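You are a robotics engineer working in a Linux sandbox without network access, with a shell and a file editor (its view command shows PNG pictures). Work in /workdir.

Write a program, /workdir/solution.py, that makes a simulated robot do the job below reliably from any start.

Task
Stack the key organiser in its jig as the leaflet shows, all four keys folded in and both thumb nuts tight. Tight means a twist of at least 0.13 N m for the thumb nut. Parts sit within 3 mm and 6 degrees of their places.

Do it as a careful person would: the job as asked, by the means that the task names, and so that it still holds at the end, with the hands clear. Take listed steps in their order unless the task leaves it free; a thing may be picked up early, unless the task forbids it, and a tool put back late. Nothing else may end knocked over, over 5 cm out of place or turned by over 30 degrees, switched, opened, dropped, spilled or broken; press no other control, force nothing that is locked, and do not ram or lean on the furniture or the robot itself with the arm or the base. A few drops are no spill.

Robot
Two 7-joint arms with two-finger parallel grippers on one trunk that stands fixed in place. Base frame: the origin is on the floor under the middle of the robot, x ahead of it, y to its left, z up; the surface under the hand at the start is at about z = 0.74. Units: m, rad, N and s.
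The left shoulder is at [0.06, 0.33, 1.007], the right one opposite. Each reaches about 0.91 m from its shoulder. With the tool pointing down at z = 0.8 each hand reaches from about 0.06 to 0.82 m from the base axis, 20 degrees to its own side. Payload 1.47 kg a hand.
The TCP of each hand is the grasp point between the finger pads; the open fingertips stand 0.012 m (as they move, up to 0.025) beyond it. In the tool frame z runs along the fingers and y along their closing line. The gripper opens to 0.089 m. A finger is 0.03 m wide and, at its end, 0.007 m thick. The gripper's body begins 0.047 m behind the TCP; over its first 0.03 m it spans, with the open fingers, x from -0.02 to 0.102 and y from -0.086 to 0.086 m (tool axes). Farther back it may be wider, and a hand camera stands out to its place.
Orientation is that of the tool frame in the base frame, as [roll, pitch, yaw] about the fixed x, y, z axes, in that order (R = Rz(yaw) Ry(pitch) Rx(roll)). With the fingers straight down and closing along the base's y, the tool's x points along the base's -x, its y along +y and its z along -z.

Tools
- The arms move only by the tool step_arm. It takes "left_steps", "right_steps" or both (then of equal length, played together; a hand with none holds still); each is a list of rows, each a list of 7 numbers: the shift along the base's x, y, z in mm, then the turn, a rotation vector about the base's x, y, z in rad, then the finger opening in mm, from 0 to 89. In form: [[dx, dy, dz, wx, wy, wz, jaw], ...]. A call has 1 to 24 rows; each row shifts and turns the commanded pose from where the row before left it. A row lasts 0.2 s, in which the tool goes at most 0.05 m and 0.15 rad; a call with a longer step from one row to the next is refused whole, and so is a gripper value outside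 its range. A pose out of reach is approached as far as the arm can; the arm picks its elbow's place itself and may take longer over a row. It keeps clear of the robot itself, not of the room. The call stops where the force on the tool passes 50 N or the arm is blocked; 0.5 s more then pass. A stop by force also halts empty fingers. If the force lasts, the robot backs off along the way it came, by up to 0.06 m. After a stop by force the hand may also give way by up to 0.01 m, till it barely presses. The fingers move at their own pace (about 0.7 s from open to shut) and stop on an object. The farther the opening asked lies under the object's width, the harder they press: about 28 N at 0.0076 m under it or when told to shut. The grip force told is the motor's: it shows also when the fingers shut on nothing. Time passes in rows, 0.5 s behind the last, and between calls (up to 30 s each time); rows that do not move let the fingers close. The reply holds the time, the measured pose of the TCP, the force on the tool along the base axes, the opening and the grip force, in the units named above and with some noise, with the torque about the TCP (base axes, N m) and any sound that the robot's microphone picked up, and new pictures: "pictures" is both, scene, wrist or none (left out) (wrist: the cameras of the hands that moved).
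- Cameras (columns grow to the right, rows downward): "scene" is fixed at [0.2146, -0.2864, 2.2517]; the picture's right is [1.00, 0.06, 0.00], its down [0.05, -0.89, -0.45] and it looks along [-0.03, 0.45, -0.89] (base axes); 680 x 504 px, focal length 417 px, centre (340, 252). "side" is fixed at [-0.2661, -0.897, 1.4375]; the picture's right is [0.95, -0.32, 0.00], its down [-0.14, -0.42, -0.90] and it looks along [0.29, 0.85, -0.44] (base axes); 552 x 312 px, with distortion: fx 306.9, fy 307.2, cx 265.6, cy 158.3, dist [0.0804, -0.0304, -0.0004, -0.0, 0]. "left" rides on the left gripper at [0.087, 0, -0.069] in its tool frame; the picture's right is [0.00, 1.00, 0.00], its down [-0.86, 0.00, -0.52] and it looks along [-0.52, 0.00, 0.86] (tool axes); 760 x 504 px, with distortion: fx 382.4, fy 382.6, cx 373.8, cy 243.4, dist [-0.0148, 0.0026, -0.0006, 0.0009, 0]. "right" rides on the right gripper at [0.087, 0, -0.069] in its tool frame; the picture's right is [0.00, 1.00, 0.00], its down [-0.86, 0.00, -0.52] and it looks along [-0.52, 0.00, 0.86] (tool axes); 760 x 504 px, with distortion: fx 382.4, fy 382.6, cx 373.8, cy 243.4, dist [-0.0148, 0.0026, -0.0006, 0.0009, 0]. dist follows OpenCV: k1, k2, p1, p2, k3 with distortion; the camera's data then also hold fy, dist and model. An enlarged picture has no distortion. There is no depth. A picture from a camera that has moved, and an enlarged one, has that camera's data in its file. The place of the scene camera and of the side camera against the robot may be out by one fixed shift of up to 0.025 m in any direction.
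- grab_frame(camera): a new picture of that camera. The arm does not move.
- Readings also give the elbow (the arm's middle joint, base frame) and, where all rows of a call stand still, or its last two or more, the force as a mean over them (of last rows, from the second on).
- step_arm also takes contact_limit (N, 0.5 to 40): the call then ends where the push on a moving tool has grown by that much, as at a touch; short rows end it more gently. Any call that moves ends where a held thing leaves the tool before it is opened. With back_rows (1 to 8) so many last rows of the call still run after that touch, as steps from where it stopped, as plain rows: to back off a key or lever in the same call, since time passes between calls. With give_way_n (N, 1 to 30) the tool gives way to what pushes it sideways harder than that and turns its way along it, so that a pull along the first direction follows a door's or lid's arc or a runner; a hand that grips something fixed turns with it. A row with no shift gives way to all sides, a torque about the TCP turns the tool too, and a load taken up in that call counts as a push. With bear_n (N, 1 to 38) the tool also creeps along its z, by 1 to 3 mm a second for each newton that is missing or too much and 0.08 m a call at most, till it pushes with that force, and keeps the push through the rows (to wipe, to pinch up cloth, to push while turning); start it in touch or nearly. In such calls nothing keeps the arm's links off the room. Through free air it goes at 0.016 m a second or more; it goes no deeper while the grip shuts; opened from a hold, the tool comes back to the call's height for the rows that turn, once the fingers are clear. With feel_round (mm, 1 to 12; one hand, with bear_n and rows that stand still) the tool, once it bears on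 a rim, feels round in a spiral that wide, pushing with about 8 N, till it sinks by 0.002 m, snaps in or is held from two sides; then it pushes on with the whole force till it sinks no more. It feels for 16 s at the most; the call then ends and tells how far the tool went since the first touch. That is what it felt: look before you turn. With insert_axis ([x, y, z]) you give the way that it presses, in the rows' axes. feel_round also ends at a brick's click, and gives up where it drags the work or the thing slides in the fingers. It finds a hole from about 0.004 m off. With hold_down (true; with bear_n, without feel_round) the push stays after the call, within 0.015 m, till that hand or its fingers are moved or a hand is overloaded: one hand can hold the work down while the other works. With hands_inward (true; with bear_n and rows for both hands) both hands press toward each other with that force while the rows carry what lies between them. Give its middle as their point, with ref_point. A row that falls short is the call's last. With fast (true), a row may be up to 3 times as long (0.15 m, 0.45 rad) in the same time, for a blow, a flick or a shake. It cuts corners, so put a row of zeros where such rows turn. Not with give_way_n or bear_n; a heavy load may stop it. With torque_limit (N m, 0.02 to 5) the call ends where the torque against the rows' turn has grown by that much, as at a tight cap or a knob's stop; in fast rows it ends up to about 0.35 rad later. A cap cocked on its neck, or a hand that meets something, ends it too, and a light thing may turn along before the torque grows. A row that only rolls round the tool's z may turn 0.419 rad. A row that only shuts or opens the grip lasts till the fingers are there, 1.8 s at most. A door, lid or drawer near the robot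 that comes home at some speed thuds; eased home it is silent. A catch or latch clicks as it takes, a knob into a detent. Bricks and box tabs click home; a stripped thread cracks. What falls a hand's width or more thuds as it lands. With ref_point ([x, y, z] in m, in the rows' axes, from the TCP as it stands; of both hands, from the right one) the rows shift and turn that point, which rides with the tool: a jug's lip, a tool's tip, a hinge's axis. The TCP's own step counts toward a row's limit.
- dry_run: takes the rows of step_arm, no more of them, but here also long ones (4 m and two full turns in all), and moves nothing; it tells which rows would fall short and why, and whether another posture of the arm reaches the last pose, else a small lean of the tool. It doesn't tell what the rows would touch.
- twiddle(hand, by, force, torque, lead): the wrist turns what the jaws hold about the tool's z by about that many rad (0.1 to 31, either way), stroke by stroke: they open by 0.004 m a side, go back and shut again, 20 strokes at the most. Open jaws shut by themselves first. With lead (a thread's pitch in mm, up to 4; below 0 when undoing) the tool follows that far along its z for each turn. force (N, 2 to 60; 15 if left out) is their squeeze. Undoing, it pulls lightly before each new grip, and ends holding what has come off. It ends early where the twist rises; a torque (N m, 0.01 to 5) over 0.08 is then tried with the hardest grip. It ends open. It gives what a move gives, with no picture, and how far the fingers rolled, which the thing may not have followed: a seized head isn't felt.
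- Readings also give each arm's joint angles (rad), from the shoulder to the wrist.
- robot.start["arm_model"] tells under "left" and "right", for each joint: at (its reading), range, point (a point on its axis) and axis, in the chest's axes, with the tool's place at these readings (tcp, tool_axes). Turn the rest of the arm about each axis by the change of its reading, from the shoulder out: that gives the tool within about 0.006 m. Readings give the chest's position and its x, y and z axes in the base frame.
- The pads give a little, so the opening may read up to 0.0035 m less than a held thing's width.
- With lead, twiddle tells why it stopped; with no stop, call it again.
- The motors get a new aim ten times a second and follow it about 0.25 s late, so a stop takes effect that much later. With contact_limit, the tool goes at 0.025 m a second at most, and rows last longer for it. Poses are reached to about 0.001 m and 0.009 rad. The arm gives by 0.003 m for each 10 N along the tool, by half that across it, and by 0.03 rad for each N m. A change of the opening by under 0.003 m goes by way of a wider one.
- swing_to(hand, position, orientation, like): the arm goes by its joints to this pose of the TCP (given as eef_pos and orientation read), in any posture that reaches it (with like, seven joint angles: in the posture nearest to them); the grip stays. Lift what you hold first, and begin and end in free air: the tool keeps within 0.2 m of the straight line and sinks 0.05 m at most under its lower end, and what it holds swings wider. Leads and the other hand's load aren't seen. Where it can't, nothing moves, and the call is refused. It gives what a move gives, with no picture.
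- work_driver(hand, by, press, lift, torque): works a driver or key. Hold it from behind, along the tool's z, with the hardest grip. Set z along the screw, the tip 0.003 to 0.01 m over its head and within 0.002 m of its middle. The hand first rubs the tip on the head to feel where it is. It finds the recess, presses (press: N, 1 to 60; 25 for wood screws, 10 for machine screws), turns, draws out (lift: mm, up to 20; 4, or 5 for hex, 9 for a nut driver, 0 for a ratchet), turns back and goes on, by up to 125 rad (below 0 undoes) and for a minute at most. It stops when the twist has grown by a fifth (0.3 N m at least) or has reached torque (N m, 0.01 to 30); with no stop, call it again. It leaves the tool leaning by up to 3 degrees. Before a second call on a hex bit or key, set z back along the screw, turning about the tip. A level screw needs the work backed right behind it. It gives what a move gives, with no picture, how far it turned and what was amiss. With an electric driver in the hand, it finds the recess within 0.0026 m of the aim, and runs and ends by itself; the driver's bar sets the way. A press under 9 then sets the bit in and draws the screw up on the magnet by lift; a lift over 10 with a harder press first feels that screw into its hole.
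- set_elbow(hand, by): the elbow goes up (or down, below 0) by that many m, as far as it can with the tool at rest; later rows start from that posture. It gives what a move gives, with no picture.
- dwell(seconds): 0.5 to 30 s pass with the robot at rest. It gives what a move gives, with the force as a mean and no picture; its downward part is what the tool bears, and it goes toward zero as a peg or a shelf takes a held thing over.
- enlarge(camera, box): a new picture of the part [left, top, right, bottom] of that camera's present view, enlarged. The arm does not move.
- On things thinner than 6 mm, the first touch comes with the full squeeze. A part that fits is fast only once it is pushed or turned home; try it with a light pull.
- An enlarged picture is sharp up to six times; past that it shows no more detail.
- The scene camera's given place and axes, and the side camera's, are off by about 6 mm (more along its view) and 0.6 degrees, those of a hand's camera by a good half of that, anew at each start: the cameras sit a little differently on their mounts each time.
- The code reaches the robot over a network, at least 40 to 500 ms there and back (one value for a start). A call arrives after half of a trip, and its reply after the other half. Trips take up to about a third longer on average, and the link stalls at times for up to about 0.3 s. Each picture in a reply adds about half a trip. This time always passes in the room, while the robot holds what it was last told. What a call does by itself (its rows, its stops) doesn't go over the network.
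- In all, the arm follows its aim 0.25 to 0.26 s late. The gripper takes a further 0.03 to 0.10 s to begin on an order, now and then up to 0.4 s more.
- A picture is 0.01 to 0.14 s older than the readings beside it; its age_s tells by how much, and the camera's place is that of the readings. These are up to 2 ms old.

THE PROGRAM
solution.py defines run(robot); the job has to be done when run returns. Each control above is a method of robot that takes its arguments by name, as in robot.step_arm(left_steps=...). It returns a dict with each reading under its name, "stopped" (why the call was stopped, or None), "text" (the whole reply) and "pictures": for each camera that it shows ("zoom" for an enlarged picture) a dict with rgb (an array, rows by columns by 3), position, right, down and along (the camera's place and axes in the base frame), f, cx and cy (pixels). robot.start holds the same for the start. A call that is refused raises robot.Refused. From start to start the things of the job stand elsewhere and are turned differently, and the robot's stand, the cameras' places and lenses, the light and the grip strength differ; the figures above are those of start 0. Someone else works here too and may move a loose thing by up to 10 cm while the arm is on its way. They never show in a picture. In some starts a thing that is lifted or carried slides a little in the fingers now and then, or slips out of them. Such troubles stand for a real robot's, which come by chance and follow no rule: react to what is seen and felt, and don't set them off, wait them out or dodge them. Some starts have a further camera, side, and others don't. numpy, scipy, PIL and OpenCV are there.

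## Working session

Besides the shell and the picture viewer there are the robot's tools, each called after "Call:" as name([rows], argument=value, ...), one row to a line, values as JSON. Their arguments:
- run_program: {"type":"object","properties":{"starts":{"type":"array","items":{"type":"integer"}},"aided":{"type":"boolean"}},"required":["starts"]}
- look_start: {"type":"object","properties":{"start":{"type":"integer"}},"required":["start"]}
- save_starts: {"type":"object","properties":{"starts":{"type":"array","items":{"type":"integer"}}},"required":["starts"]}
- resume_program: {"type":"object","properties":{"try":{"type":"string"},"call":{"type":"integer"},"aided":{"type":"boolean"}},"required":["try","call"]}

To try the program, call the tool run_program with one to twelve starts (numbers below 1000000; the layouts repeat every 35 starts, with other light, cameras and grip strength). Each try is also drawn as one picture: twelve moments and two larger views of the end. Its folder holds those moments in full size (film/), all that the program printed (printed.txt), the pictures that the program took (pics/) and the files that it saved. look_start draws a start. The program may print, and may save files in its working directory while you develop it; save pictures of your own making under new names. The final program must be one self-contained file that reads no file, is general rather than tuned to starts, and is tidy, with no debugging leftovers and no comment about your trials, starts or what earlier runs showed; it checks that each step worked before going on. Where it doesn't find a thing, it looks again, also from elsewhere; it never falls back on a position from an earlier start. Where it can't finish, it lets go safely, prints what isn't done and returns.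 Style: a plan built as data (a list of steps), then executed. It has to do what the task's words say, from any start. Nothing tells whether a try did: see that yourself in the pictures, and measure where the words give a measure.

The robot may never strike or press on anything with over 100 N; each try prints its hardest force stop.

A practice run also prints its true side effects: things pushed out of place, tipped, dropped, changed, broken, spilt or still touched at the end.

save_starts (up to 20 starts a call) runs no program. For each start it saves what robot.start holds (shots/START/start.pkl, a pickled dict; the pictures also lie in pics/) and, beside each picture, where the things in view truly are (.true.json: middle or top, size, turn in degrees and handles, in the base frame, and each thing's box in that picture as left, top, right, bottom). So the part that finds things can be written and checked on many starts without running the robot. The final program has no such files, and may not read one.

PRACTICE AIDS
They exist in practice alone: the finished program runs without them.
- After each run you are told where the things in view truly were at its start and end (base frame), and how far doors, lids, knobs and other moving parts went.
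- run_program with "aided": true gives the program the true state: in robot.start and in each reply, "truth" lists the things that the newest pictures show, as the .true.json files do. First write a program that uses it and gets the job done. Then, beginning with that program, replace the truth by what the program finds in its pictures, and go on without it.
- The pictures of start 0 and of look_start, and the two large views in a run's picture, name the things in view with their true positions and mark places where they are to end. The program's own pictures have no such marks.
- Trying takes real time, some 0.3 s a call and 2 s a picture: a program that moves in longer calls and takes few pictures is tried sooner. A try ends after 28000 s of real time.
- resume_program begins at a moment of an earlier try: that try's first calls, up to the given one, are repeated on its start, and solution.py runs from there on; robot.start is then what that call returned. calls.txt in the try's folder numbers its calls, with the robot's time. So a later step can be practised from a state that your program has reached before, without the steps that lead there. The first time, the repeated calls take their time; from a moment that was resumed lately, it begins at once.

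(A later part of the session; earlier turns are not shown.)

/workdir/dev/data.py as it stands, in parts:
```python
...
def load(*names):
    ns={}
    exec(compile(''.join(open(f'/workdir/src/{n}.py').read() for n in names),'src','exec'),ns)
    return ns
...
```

View /workdir/runs/025_start144/film.png

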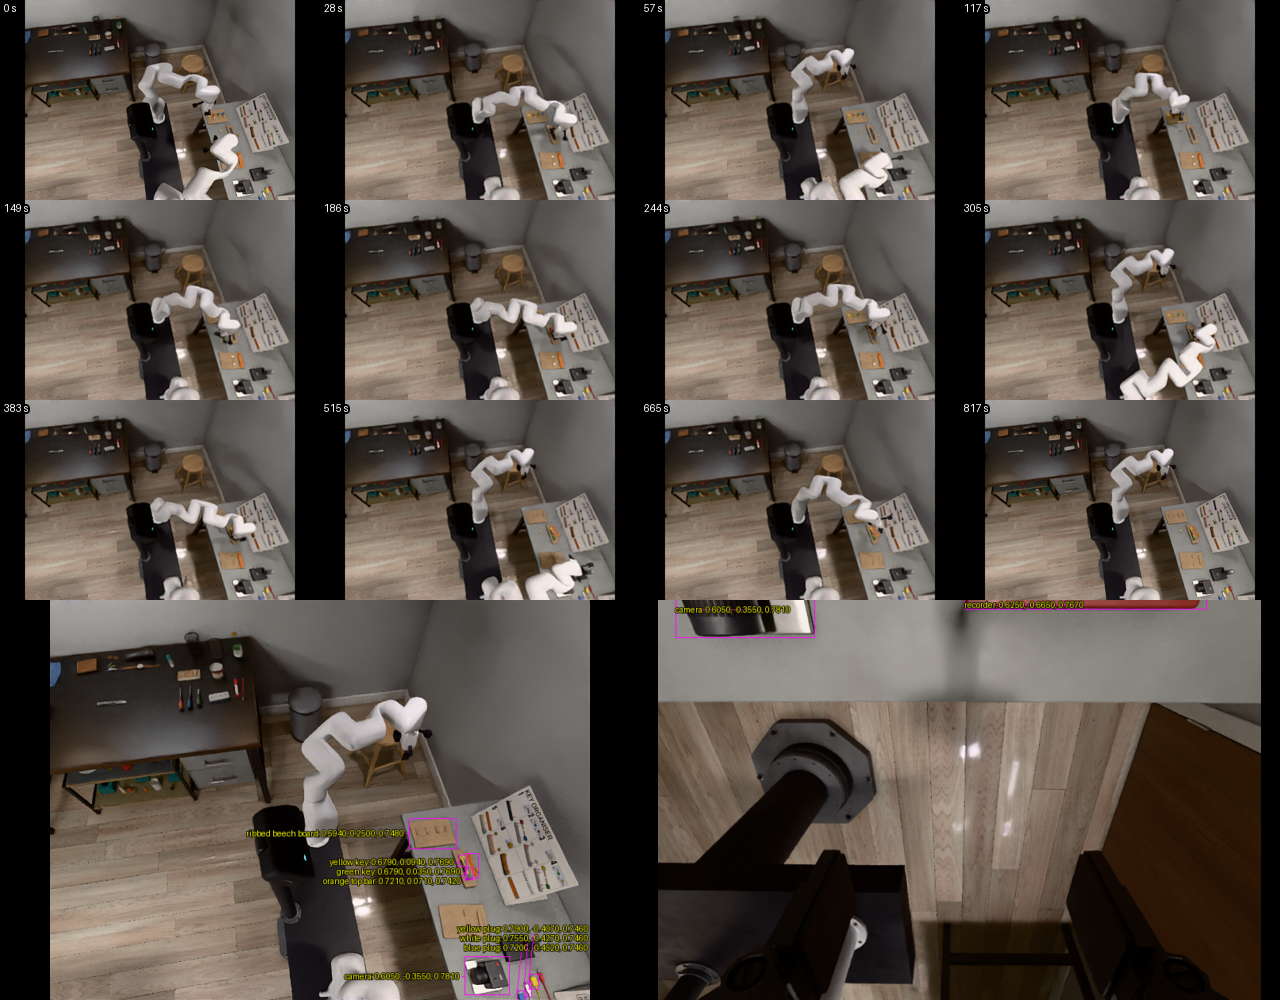

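```bash
cd /workdir/dev; cat t_log.py t_show.py; python3 - <<'EOF'
import pickle,numpy as np
for run in ['025_start142','025_start146','022_start111','024_start133','024_start127','022_start101']:
    L=pickle.load(open(f'/workdir/runs/{run}/log.pkl','rb')); last=None
    print(run)
    for i,l in enumerate(L):
        T=[{k:v for k,v in t.items() if k in('centre','tilt','yaw')} for t in l['truth'] or [] if 'nut' in t['name']]
        s=sorted((tuple(np.round(np.array(t['centre'])*1000).astype(int).tolist()),t['tilt']) for t in T)
        if s!=last and l['t']>350: print('  ',i,l['tag'],round(l['t']),s)
        last=s
print([t for t in L[-1]['truth'] if 'nut' in t['name']])
EOF
grep -n -i "crack\|sound\|click\|thud" ../runs/025_start142/calls.txt | head; sed -n 225,262p ../runs/025_start142/calls.txt | cut -c1-220
```

```text
import sys; runs=sys.argv[1:]
from rp import *
for run in runs:
    L=pickle.load(open(f'/workdir/runs/{run}/log.pkl','rb'))
    H={s:Hand(FakeRobot,s) for s in('left','right')}
    for i,l in enumerate(L):
        h=H[l['side']]; p=l['pose']; y,le=yaw_and_lean(p)
        print(i,round(l['t']),l['tag'],l['side'][0],l['kind'],place_of(p),'yaw %.0f'%(y/DEG),'lean',le/DEG,'spare %.1f'%h.spare_reach(p),'roll %.0f'%(h.roll_at(p)/DEG),'gap %.1f'%l['gap'])
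"t_show.py run:idx ... : crop round the expected part, with expected (red) and fitted (green) outlines"
from rp import *
C={}; ims=[]
for a in sys.argv[1:]:
    run,idx=a.split(':')
    if run not in C: C[run]=views(run)
    V,J=C[run]
    for i in idx.split(','):
        v=V[int(i)]; l=v.l; k=KIND[l['kind']]; E=l['expect']
        if v.tag=='see_held': r=find_held(v,k,E)
        elif v.tag in('on_post','stack','already_on'): r=find_on_post(v,k,E)
        else: r=find_near([v],k,E)[1]
        S=3; im=draw(v,k.edges,E,col=(0,0,255),S=S)
        if r is not None: im=draw(v,k.edges,r,im,S=S)
        c=(v.project(place_of(E))*S).astype(int); w=200
        im=cv2.copyMakeBorder(im,w,w,w,w,0)[c[1]:c[1]+2*w,c[0]:c[0]+2*w]
        im=(255*(im/255.)**0.65).astype('u1'); cv2.putText(im,f'{run[-2:]}:{i} {v.tag}',(4,16),0,0.5,(0,255,255)); ims.append(im)
        T=[t for t in l['truth'] or [] if KIND.get(t['name']) and KIND[t['name']].name==k.name]
        if T:
            t=min(T,key=lambda t:distance(tpose(t),E)); F=v.pose if v.tag=='see_held' else E
            print(a[:11],i,v.tag,k.name,'exp',place_of(inverse(F)@E),'fit',None if r is None else place_of(inverse(F)@r),'true',place_of(inverse(F)@tpose(t)),'tilt',t['tilt'],'yaw',t['yaw'],'gap',round(v.gap,1),'agree %.2f'%agreement([v],k.edges,E),'' if r is None else '%.2f s%.0f'%(agreement([v],k.edges,r),slant(r)/DEG))
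mont(ims,min(4,len(ims)),w=400,h=400)
025_start142
   44 see_held 396 [((610, -213, 745), 0), ((680, 160, 795), 0)]
   45 on_post 407 [((610, -213, 745), 0), ((680, 160, 785), 0)]
   46 on_post 584 [((610, -213, 745), 0), ((680, 160, 780), 0)]
   49 look_from 636 [((657, -30, 757), 32), ((680, 160, 780), 0)]
   55 see_held 690 [((679, 69, 797), 1), ((680, 160, 780), 0)]
   56 on_post 718 [((678, 45, 762), 180), ((680, 160, 780), 0)]
   63 see_held 780 [((679, 70, 796), 180), ((680, 160, 780), 0)]
   64 on_post 788 [((680, 70, 780), 180), ((680, 160, 780), 0)]
   65 approach 1164 [((680, 71, 780), 180), ((680, 160, 780), 0)]
   67 approach 1535 [((679, 70, 780), 180), ((680, 160, 780), 0)]
   69 approach 1899 [((679, 69, 780), 180), ((680, 160, 780), 0)]
   71 approach 2282 [((680, 69, 780), 180), ((680, 160, 780), 0)]
   73 approach 2656 [((679, 70, 780), 180), ((680, 160, 780), 0)]
025_start146
   43 see_held 437 [((600, -21, 748), 90), ((730, 160, 785), 0)]
   50 on_post 666 [((600, -21, 748), 90), ((730, 160, 780), 0)]
   53 look_from 697 [((646, 109, 745), 0), ((730, 160, 780), 0)]
   59 see_held 757 [((730, 70, 796), 0), ((730, 160, 780), 0)]
   60 on_post 764 [((730, 70, 785), 0), ((730, 160, 780), 0)]
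   61 on_post 946 [((730, 70, 780), 0), ((730, 160, 780), 0)]
022_start111
   49 see_held 595 [((600, -21, 748), 90), ((730, 160, 795), 0)]
   50 on_post 605 [((600, -21, 748), 90), ((730, 160, 785), 0)]
   51 on_post 794 [((600, -21, 748), 90), ((730, 160, 780), 0)]
   54 look_from 835 [((658, 59, 745), 0), ((730, 160, 780), 0)]
   59 approach 897 [((651, 150, 745), 0), ((730, 160, 780), 0)]
   66 see_held 972 [((729, 70, 796), 0), ((730, 160, 780), 0)]
   67 on_post 980 [((730, 70, 785), 0), ((730, 160, 780), 0)]
   68 on_post 1173 [((730, 70, 780), 0), ((730, 160, 780), 0)]
024_start133
   32 see_held 438 [((588, -59, 745), 0), ((657, -252, 745), 0)]
   34 look_from 461 [((657, -252, 745), 0)]
   35 approach 484 [((588, -59, 745), 0), ((657, -252, 745), 0)]
   36 approach 489 [((657, -252, 745), 0)]
   37 see_held 506 [((588, -59, 745), 0), ((657, -252, 745), 0)]
   41 see_held 553 [((657, -252, 745), 0), ((681, 109, 795), 0)]
   42 on_post 563 [((657, -252, 745), 0), ((680, 110, 785), 0)]
   43 on_post 766 [((657, -252, 745), 0), ((680, 110, 780), 0)]
   45 approach 791 [((603, -235, 745), 0), ((680, 110, 780), 0)]
   52 see_held 874 [((680, 20, 795), 0), ((680, 110, 780), 0)]
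   53 on_post 889 [((680, 20, 785), 0), ((680, 110, 780), 0)]
   54 on_post 1072 [((680, 20, 780), 0), ((680, 110, 780), 0)]
024_start127
   43 see_held 524 [((562, -24, 745), 0), ((730, 59, 795), 0)]
   44 on_post 531 [((562, -24, 745), 0), ((730, 60, 785), 0)]
   45 on_post 725 [((562, -24, 745), 0), ((730, 60, 780), 0)]
   47 approach 745 [((648, -29, 745), 0), ((730, 60, 780), 0)]
   54 see_held 815 [((730, -30, 795), 0), ((730, 60, 780), 0)]
   55 on_post 828 [((730, -30, 785), 0), ((730, 60, 780), 0)]
   56 on_post 1004 [((730, -30, 780), 2), ((730, 60, 783), 2)]
   57 on_post 1027 [((730, -30, 780), 0), ((730, 60, 780), 0)]
022_start101
   38 approach 413 [((695, 403, 745), 0)]
   40 see_held 430 [((475, 488, 795), 0), ((536, 484, 745), 0)]
   41 on_post 438 [((474, 488, 785), 0), ((536, 484, 745), 0)]
   42 on_post 618 [((474, 487, 780), 0), ((536, 484, 745), 0)]
[{'name': 'thumb nut', 'centre': [0.474, 0.487, 0.78], 'size': [0.018, 0.018, 0.01], 'yaw': -107.0, 'tilt': 0, 'foot_top_z': [0.775, 0.785]}, {'name': 'thumb nut', 'centre': [0.536, 0.484, 0.745], 'size': [0.018, 0.018, 0.01], 'yaw': 34.0, 'tilt': 0, 'foot_top_z': [0.74, 0.75]}]
225 598.8 s step_arm
226 600.4 s step_arm
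227 601.2 s step_arm
228 604.2 s step_arm
229 605.0 s step_arm
230 606.9 s step_arm
231 609.1 s step_arm
232 609.9 s step_arm
233 610.7 s step_arm
234 612.1 s step_arm
235 613.5 s step_arm
236 618.2 s step_arm
237 619.4 s step_arm
238 620.6 s step_arm
239 622.6 s step_arm
240 624.0 s step_arm
241 629.4 s step_arm
242 630.8 s step_arm
243 632.2 s step_arm
244 635.1 s step_arm
245 635.9 s step_arm
246 638.3 s step_arm
247 639.1 s step_arm
248 642.4 s step_arm
249 647.4 s step_arm
250 649.7 s swing_to
251 650.5 s step_arm
252 652.8 s step_arm
253 654.5 s swing_to
254 655.3 s step_arm
255 665.7 s step_arm
256 671.1 s step_arm
257 672.5 s step_arm
258 673.3 s step_arm
259 675.8 s step_arm
260 678.1 s step_arm
261 678.9 s step_arm
262 680.7 s step_arm
```

```bash
cd /workdir/dev; python3 t_log.py 025_start144 | sed -n 34,46p; python3 - <<'EOF'
import pickle,numpy as np
L=pickle.load(open(f'/workdir/runs/025_start144/log.pkl','rb'))
for i,l in enumerate(L):
    if 410<l['t']<460: print(i,l['tag'],l['t'],l['gap'],[t for t in l['truth'] if 'top bar' in t['name']])
EOF
grep -n " 4[23][0-9]\.[0-9] s" ../runs/025_start144/calls.txt; grep -n "see_held\|While\|pick" ../runs/025_start144/printed.txt | head -30; python3 t_show.py 025_start142:41,42,53,54,55,56,61,62,63,64,47,48
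```

```text
33 356 on_post l yellow key [679.7 110.5 796.2] yaw 90 lean [-0.2  0.1] spare 65.0 roll 109 gap 31.2
34 359 approach l green key [617.8 265.6 810.3] yaw 88 lean [-0.3  0. ] spare 158.8 roll 94 gap 31.2
35 363 approach l green key [618.2 264.4 774.6] yaw 87 lean [-0.2  0. ] spare 161.9 roll 94 gap 31.2
36 378 see_held l green key [679.1  21.  788.7] yaw -90 lean [0.1 0.1] spare 30.0 roll 296 gap 22.1
37 390 on_post l green key [679.4  18.5 795.3] yaw -90 lean [ 0.2 -0.3] spare 26.8 roll 296 gap 30.9
38 397 look_from l None [679.4  64.8 826. ] yaw 90 lean [-0.1  0. ] spare 44.3 roll 113 gap 88.7
39 416 approach r top bar [ 666.1 -158.6  808.6] yaw -98 lean [-0.9 -5.8] spare 101.5 roll 114 gap 31.1
40 420 approach r top bar [ 667.  -159.5  773.6] yaw -98 lean [-0.9 -5.8] spare 104.1 roll 114 gap 31.1
41 432 see_held r top bar [680.1  65.2 787.8] yaw -90 lean [-0.7 -6.4] spare 6.3 roll 123 gap 22.0
42 449 look_from l None [564.7 314.8 974. ] yaw 180 lean [-31.2   0.5] spare 309.1 roll 181 gap 88.7
43 453 look_from l None [565.4 177.2 975.5] yaw 180 lean [-31.2   0.2] spare 281.3 roll 197 gap 88.7
44 465 look_from r None [564.9  16.3 973.8] yaw 180 lean [-31.1  -0. ] spare 183.7 roll 215 gap 89.0
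45 468 look_from r None [ 562.9 -145.3  974.5] yaw 180 lean [-31.1  -0. ] spare 271.1 roll 200 gap 89.0
39 approach 416.4 31.099999999999998 [{'name': 'orange top bar', 'centre': [0.667, -0.159, 0.758], 'size': [0.112, 0.022, 0.004], 'yaw': -98.0, 'tilt': 0, 'foot_top_z': [0.756, 0.76]}]
40 approach 419.8 31.099999999999998 [{'name': 'orange top bar', 'centre': [0.667, -0.159, 0.758], 'size': [0.112, 0.022, 0.004], 'yaw': -98.0, 'tilt': 0, 'foot_top_z': [0.756, 0.76]}]
41 see_held 432.5 22.0 [{'name': 'orange top bar', 'centre': [0.68, 0.064, 0.788], 'size': [0.112, 0.022, 0.004], 'yaw': -90.0, 'tilt': 4, 'foot_top_z': [0.783, 0.792]}]
42 look_from 448.7 88.7 [{'name': 'orange top bar', 'centre': [0.721, 0.071, 0.742], 'size': [0.112, 0.022, 0.004], 'yaw': -93.0, 'tilt': 180, 'foot_top_z': [0.74, 0.744]}]
43 look_from 453.1 88.7 [{'name': 'orange top bar', 'centre': [0.721, 0.071, 0.742], 'size': [0.112, 0.022, 0.004], 'yaw': -93.0, 'tilt': 180, 'foot_top_z': [0.74, 0.744]}]
197:197 421.2 s step_arm
198:198 423.4 s step_arm
199:199 424.4 s step_arm
200:200 425.7 s step_arm
201:201 430.5 s step_arm
202:202 431.7 s step_arm
203:203 432.5 s step_arm
204:204 434.0 s step_arm
205:205 435.1 s step_arm
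206:206 436.3 s step_arm
207:207 438.3 s step_arm
3:  124 pick l red key c0.3 direct slant0 held[ 0.3  0.  -1.9] gap22.1 roll95 tw0.0
4:  129 see_held [ 0.6  0.  -4.4] h-0 s1
7:  152 pick l red key c0.2 direct slant0 held[-0.6  0.   0.5] gap22.0 roll116 tw0.1
8:  156 see_held [-0.3  0.   0.5] h0 s0
11:  179 pick l blue key c0.3 direct slant0 held[ 0.1  0.  -0.7] gap22.0 roll94 tw0.1
12:  186 see_held [ 1.1  0.  -0.5] h0 s0
15:  205 see_held [ 1.4  0.  -0.4] h0 s0
19:  239 pick l spacer c0.9 direct slant4 held[ 0.3  0.  -1.5] gap20.0 roll127 tw0.1
20:  247 see_held [ 0.6  0.  -1.4] h180 s4
23:  286 pick r spacer c0.7 direct slant4 held[ 0.3  0.  -1.1] gap19.7 roll107 tw0.3
24:  294 see_held [ 0.2  0.  -1.1] h-180 s4
30:  337 pick l yellow key c0.3 direct slant0 held[ 0.6  0.  -1.9] gap21.8 roll95 tw0.0
31:  343 see_held [ 0.1  0.  -2. ] h0 s0
35:  369 pick l green key c0.3 direct slant0 held[ 0.7  0.  -1.1] gap22.1 roll94 tw0.0
36:  378 see_held [ 0.6  0.  -1.1] h-0 s0
43:  426 pick r top bar c1.1 direct slant6 held[-0.6  0.  -1.9] gap22.0 roll114 tw0.1
44:  432 see_held [-1.4  0.   2.8] h-180 s5
45:While trying to put the top bar on both posts: stopped in row 3 (right hand): the held thing left the tool; the commanded pose is now the measured one.
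48:While trying to put the top bar on both posts: no top bar is seen where a hand can take it.
51:While trying to put the top bar on both posts: no top bar is seen where a hand can take it.
54:While trying to put the top bar on both posts: no top bar is seen where a hand can take it.
57:While trying to put the top bar on both posts: no top bar is seen where a hand can take it.
60:While trying to put the top bar on both posts: no top bar is seen where a hand can take it.
62:While trying to put the top bar on both posts: no top bar is seen where a hand can take it.
64:While trying to put the top bar on both posts: no top bar is seen where a hand can take it.
025_start14 41 on_post top bar exp [0. 0. 0.] fit [ 0.  -0.4  0. ] true [ 1. -0.  0.] tilt 0 yaw -90.0 gap 30.9 agree 0.64 0.68 s0
025_start14 42 approach thumb nut exp [0. 0. 0.] fit [ 0.1 -0.2  0. ] true [-0.3  0.1  0. ] tilt 0 yaw 73.0 gap 26.8 agree 0.79 0.79 s0
025_start14 53 approach thumb nut exp [ 0. -0.  0.] fit [-1.2 -1.9  1. ] true [-0.1 -1.5  2.1] tilt 32 yaw 80.0 gap 26.7 agree 0.46 0.70 s31
025_start14 54 approach thumb nut exp [0. 0. 0.] fit [0.3 0.2 0. ] true [0.8 0.1 1.3] tilt 32 yaw 80.0 gap 26.7 agree 0.64 0.66 s31
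025_start14 55 see_held thumb nut exp [0.3 0.  1.8] fit [-2.7  0.1  3.4] true [ 0.8  0.2 -0.6] tilt 1 yaw 46.0 gap 16.7 agree 0.41 0.55 s6
025_start14 56 on_post thumb nut exp [0. 0. 0.] fit None true [-25.    1.8 -18.3] tilt 180 yaw -76.0 gap 27.0 agree 0.05 
025_start14 61 approach thumb nut exp [0. 0. 0.] fit [ 0.3 -0.   0. ] true [-0.3  0.1  1. ] tilt 180 yaw -76.0 gap 27.0 agree 0.69 0.70 s0
025_start14 62 approach thumb nut exp [-0.  0.  0.] fit [-0.1  0.2  0. ] true [-0.6  0.1  1. ] tilt 180 yaw -76.0 gap 27.0 agree 0.76 0.76 s0
025_start14 63 see_held thumb nut exp [-4.4  0.   2.1] fit [-5.2  0.   1.9] true [-4.6  0.2  0.6] tilt 180 yaw -67.0 gap 16.5 agree 0.29 0.58 s0
025_start14 64 on_post thumb nut exp [0. 0. 0.] fit [-0.5 -0.5  0. ] true [-0.  -0.1 -0.3] tilt 180 yaw -67.0 gap 26.9 agree 0.51 0.61 s0
025_start14 47 approach thumb nut exp [0. 0. 0.] fit [-0.1 -0.8  0. ] true [-0.4 -0.8  0. ] tilt 0 yaw 43.0 gap 26.9 agree 0.68 0.73 s0
025_start14 48 approach thumb nut exp [0. 0. 0.] fit [0.1 0.3 0. ] true [-0.2 -0.   0. ] tilt 0 yaw 43.0 gap 26.9 agree 0.64 0.66 s0
```

View /workdir/dev/v.png

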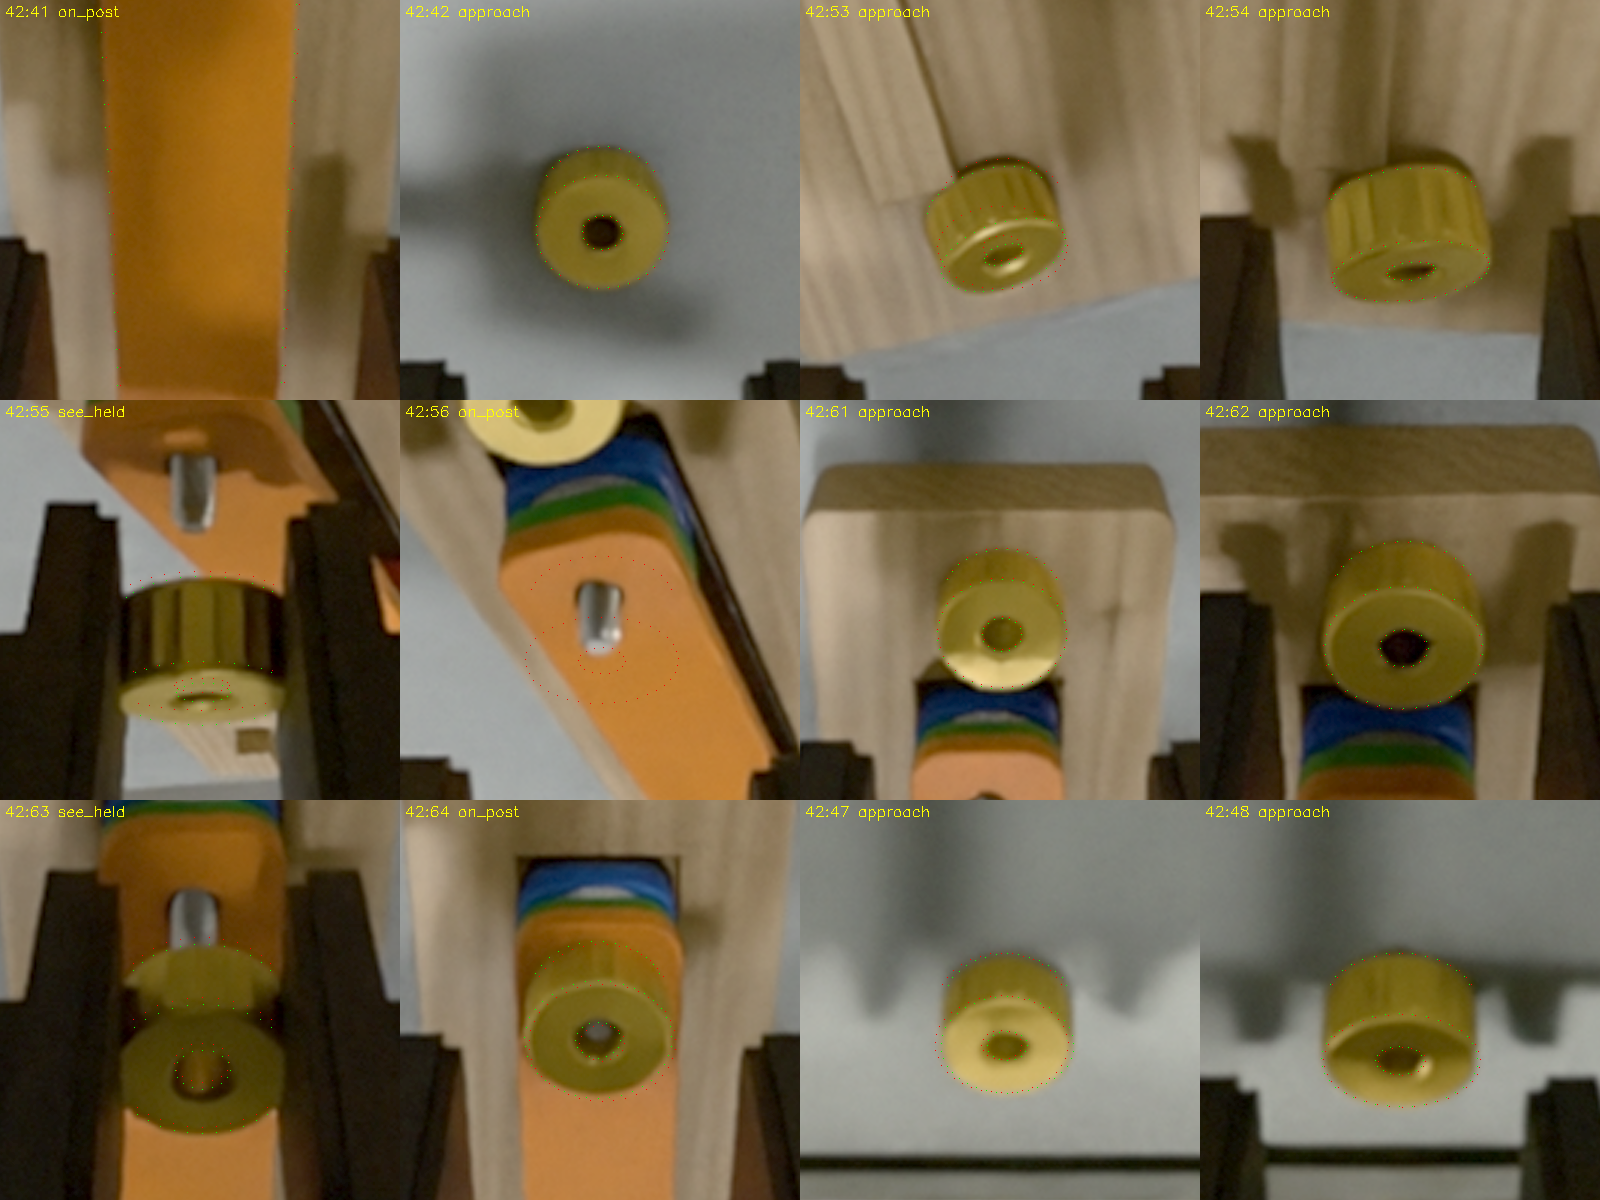

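```bash
cd /workdir/dev; cat x_nut2.py | head -50; python3 t_log.py 025_start146 | sed -n 52,58p; grep -n "see_held\|While\|pick" ../runs/025_start146/printed.txt ../runs/024_start133/printed.txt| cut -d: -f3- | cut -c1-120; grep -n " 78[0-9]\.[0-9] s\| 79[0-9]\.[0-9] s\| 115[0-9]\.[0-9] s" ../runs/025_start142/calls.txt; grep -n " 43[0-9]\.[0-9] s" ../runs/025_start144/calls.txt; python3 -c "
import cv2,numpy as np
a=cv2.imread('/workdir/runs/025_start144/s43_look_from.png'); b=cv2.imread('/workdir/runs/025_start144/s44_look_from.png')
cv2.imwrite('v.png',np.hstack([a,b]))"
```

```text
# ---- experiment: running the first nut down
def yaws(h, tag):
    T = h.reply.get('truth') or []
    s = ' '.join(f"{t['name'][:3]}{abs(t['yaw']):.0f}/{t['tilt']}" for t in T if 'key' in t['name'] or t['name'] == 'bottom bar')
    n = [f"nut z{t['centre'][2]*1000-5:.0f} y{t['yaw']:.0f}" for t in T if t['name'] == 'thumb nut' and t['centre'][2] > .77]
    print(f"{h.reply['clock']:.0f}", tag, s, *n, place_of(h.pose) - [680.2, 10.1, 775.3], f's{slant(h.pose)/DEG:.1f} gap{h.gap:.1f} roll{h.roll/DEG:.0f}', h.reply[h.side + '_wrist_force'], (h.reply['stopped'] or '')[:60], flush=True)
def run(robot):
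    h = Hand(robot, 'right'); h.jaw = 0
    h.release(27); yaws(h, 'released')
    z = 782.0
    for i in range(5):
        yaw = yaw_and_lean(h.pose)[0]
        lean = 3.5 * DEG * np.array([-0.91, -0.41])
        target = hand_pose((680.2, 10.1, z), yaw, lean) @ shift(z=3)
        h.aim = h.pose; h.jaw = 27
        h.move(target); h.home_in(target); yaws(h, 'centred')
        h.read(robot.twiddle(hand='right', by=6, force=15, torque=0.06, lead=THREAD)); yaws(h, f'tw{i}'); z -= 0.7
    print(h.reply['text'])
    # reach test, high above the table
    h.aim = h.pose; h.move(raised(h.pose, 60)); h.jaw = 27
    for r in (712, 716, 720, 722, 724, 727):
        target = hand_pose((60 + r * np.cos(0.42), -330 + r * np.sin(0.42), 800), 0.42 + np.pi)
        h.move(target); e0 = place_of(h.pose) - place_of(target); h.home_in(target)
        out = [f'{place_of(h.pose) - place_of(target)} s{slant(h.pose)/DEG:.1f}']
        for a in (1.2, -1.2):
            h.follow(h.line(h.aim, h.aim @ turn(z=a), 40, h.roll) + [h.aim @ turn(z=a)] * 2); out.append(f'{place_of(h.pose) - place_of(target)} s{slant(h.pose)/DEG:.1f}')
        print(r, f'spare {h.spare_reach(target):.1f}', e0, *out, h.reply['right_joint angles'][3], h.reply['stopped'], flush=True)
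51 671 approach l thumb nut [601.2 -20.9 801.6] yaw 100 lean [-1.7  9.1] spare 105.6 roll 133 gap 26.7
52 675 approach l lying [601.5 -21.7 766.7] yaw 93 lean [-1.1 21.3] spare 130.2 roll 126 gap 26.7
53 697 look_from l None [704.3 265.7 975.7] yaw 180 lean [-31.3   0. ] spare 177.6 roll 186 gap 88.9
54 701 look_from l None [703.1 124.6 973.7] yaw 180 lean [-31.3   0. ] spare 145.7 roll 198 gap 88.9
55 712 look_from r None [704.2 -34.4 974.2] yaw -180 lean [-31.5  -0.1] spare 108.0 roll 204 gap 88.8
56 715 look_from r None [ 703.6 -194.5  974.8] yaw -180 lean [-31.5  -0.1] spare 166.8 roll 192 gap 88.8
57 742 approach l thumb nut [646.3 109.1 797.3] yaw 160 lean [-3.9  1.2] spare 114.4 roll 181 gap 26.6
  126 pick l red key c0.3 direct slant0 held[-0.4  0.  -0.8] gap21.9 roll248 tw0.1
  132 see_held [-0.2  0.  -0.7] h-180 s0
  158 pick l blue key c0.7 direct slant2 held[-0.2  0.  -0.8] gap21.7 roll251 tw0.1
  165 see_held [ 0.6  0.  -0.7] h180 s2
  192 pick l spacer c1.3 direct slant9 held[ 0.4  0.  -1.2] gap20.2 roll125 tw0.2
  198 see_held [ 0.5  0.  -1.2] h-180 s9
  236 pick r spacer c2.5 direct slant15 held[-0.5  0.  -0.9] gap19.1 roll115 tw0.3
  242 see_held [-0.4  0.  -0.9] h180 s15
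  286 pick l yellow key c0.2 direct slant0 held[-0.4  0.  -1.6] gap21.7 roll247 tw0.1
  292 see_held [-0.4  0.  -1.6] h-180 s0
  315 pick l green key c0.7 direct slant2 held[ 0.1  0.  -0.5] gap22.0 roll250 tw0.1
  322 see_held [ 0.   0.  -0.5] h-180 s2
  364 pick r top bar c12.9 VIA slant13 held[ 4.1  0.  -2. ] gap22.0 roll102 tw0.1
  404 pick l top bar c0.5 direct slant0 held[-0.   0.   0.6] gap22.0 roll107 tw0.3
  407 see_held [-0.   0.   0.6] h180 s0
  432 pick l thumb nut c0.0 direct slant0 held[-0.7  0.   2.6] gap17.9 roll176 tw0.1
While trying to run a nut down the left post: the thumb nut is not in the fingers.
  682 pick l thumb nut c12.3 VIA slant21 held[-2.3  0.   6.7] gap16.8 roll127 tw0.5
  753 pick l thumb nut c0.3 direct slant4 held[0.  0.  1.6] gap17.9 roll181 tw0.0
  757 see_held [0.1 0.  1.6] h-180 s4
  146 pick l red key c0.3 direct slant0 held[ 0.2  0.  -2.1] gap22.3 roll97 tw0.2
  154 see_held [ 0.3  0.  -2.1] h0 s0
  183 pick l blue key c0.3 direct slant0 held[-0.5  0.  -1. ] gap21.8 roll96 tw0.2
  196 see_held [-0.5  0.  -1. ] h1 s0
  243 pick r spacer c1.3 direct slant9 held[-0.6  0.  -1.4] gap19.9 roll113 tw0.0
  250 see_held [-0.8  0.  -1.4] h-180 s9
  289 pick r spacer c0.5 direct slant4 held[ 0.6  0.  -2.2] gap19.8 roll288 tw0.6
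  298 see_held [ 0.7  0.  -2.1] h-180 s4
  363 pick l yellow key c0.3 direct slant0 held[-0.4  0.  -0.5] gap22.0 roll98 tw0.1
  369 see_held [-0.4  0.  -0.5] h0 s0
  424 pick l green key c0.3 direct slant0 held[-0.5  0.  -1.1] gap22.0 roll97 tw0.2
  438 see_held [-0.5  0.  -1.1] h0 s0
  498 pick r top bar c1.1 direct slant6 held[ 0.6  0.  -2.4] gap21.9 roll106 tw0.2
  506 see_held [ 0.5  0.  -2.4] h0 s6
  546 pick l thumb nut c1.2 direct slant0 held[4.4 0.  1.7] gap17.6 roll126 tw0.3
  553 see_held [4.5 0.  1.8] h-180 s0
While trying to run a nut down the right post: the thumb nut is not where it was seen.
  864 pick r thumb nut c0.5 direct slant4 held[-0.1  0.   2. ] gap17.6 roll140 tw0.1
  874 see_held [-0.1  0.   2. ] h180 s4
300:300 780.2 s step_arm
301:301 781.6 s step_arm
302:302 784.0 s step_arm
303:303 784.9 s step_arm
304:304 786.9 s step_arm
305:305 787.7 s step_arm
306:306 789.5 s step_arm
307:307 791.2 s step_arm
308:308 792.2 s step_arm
356:356 1156.5 s twiddle
357:357 1157.4 s step_arm
358:358 1159.4 s step_arm
201:201 430.5 s step_arm
202:202 431.7 s step_arm
203:203 432.5 s step_arm
204:204 434.0 s step_arm
205:205 435.1 s step_arm
206:206 436.3 s step_arm
207:207 438.3 s step_arm
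```

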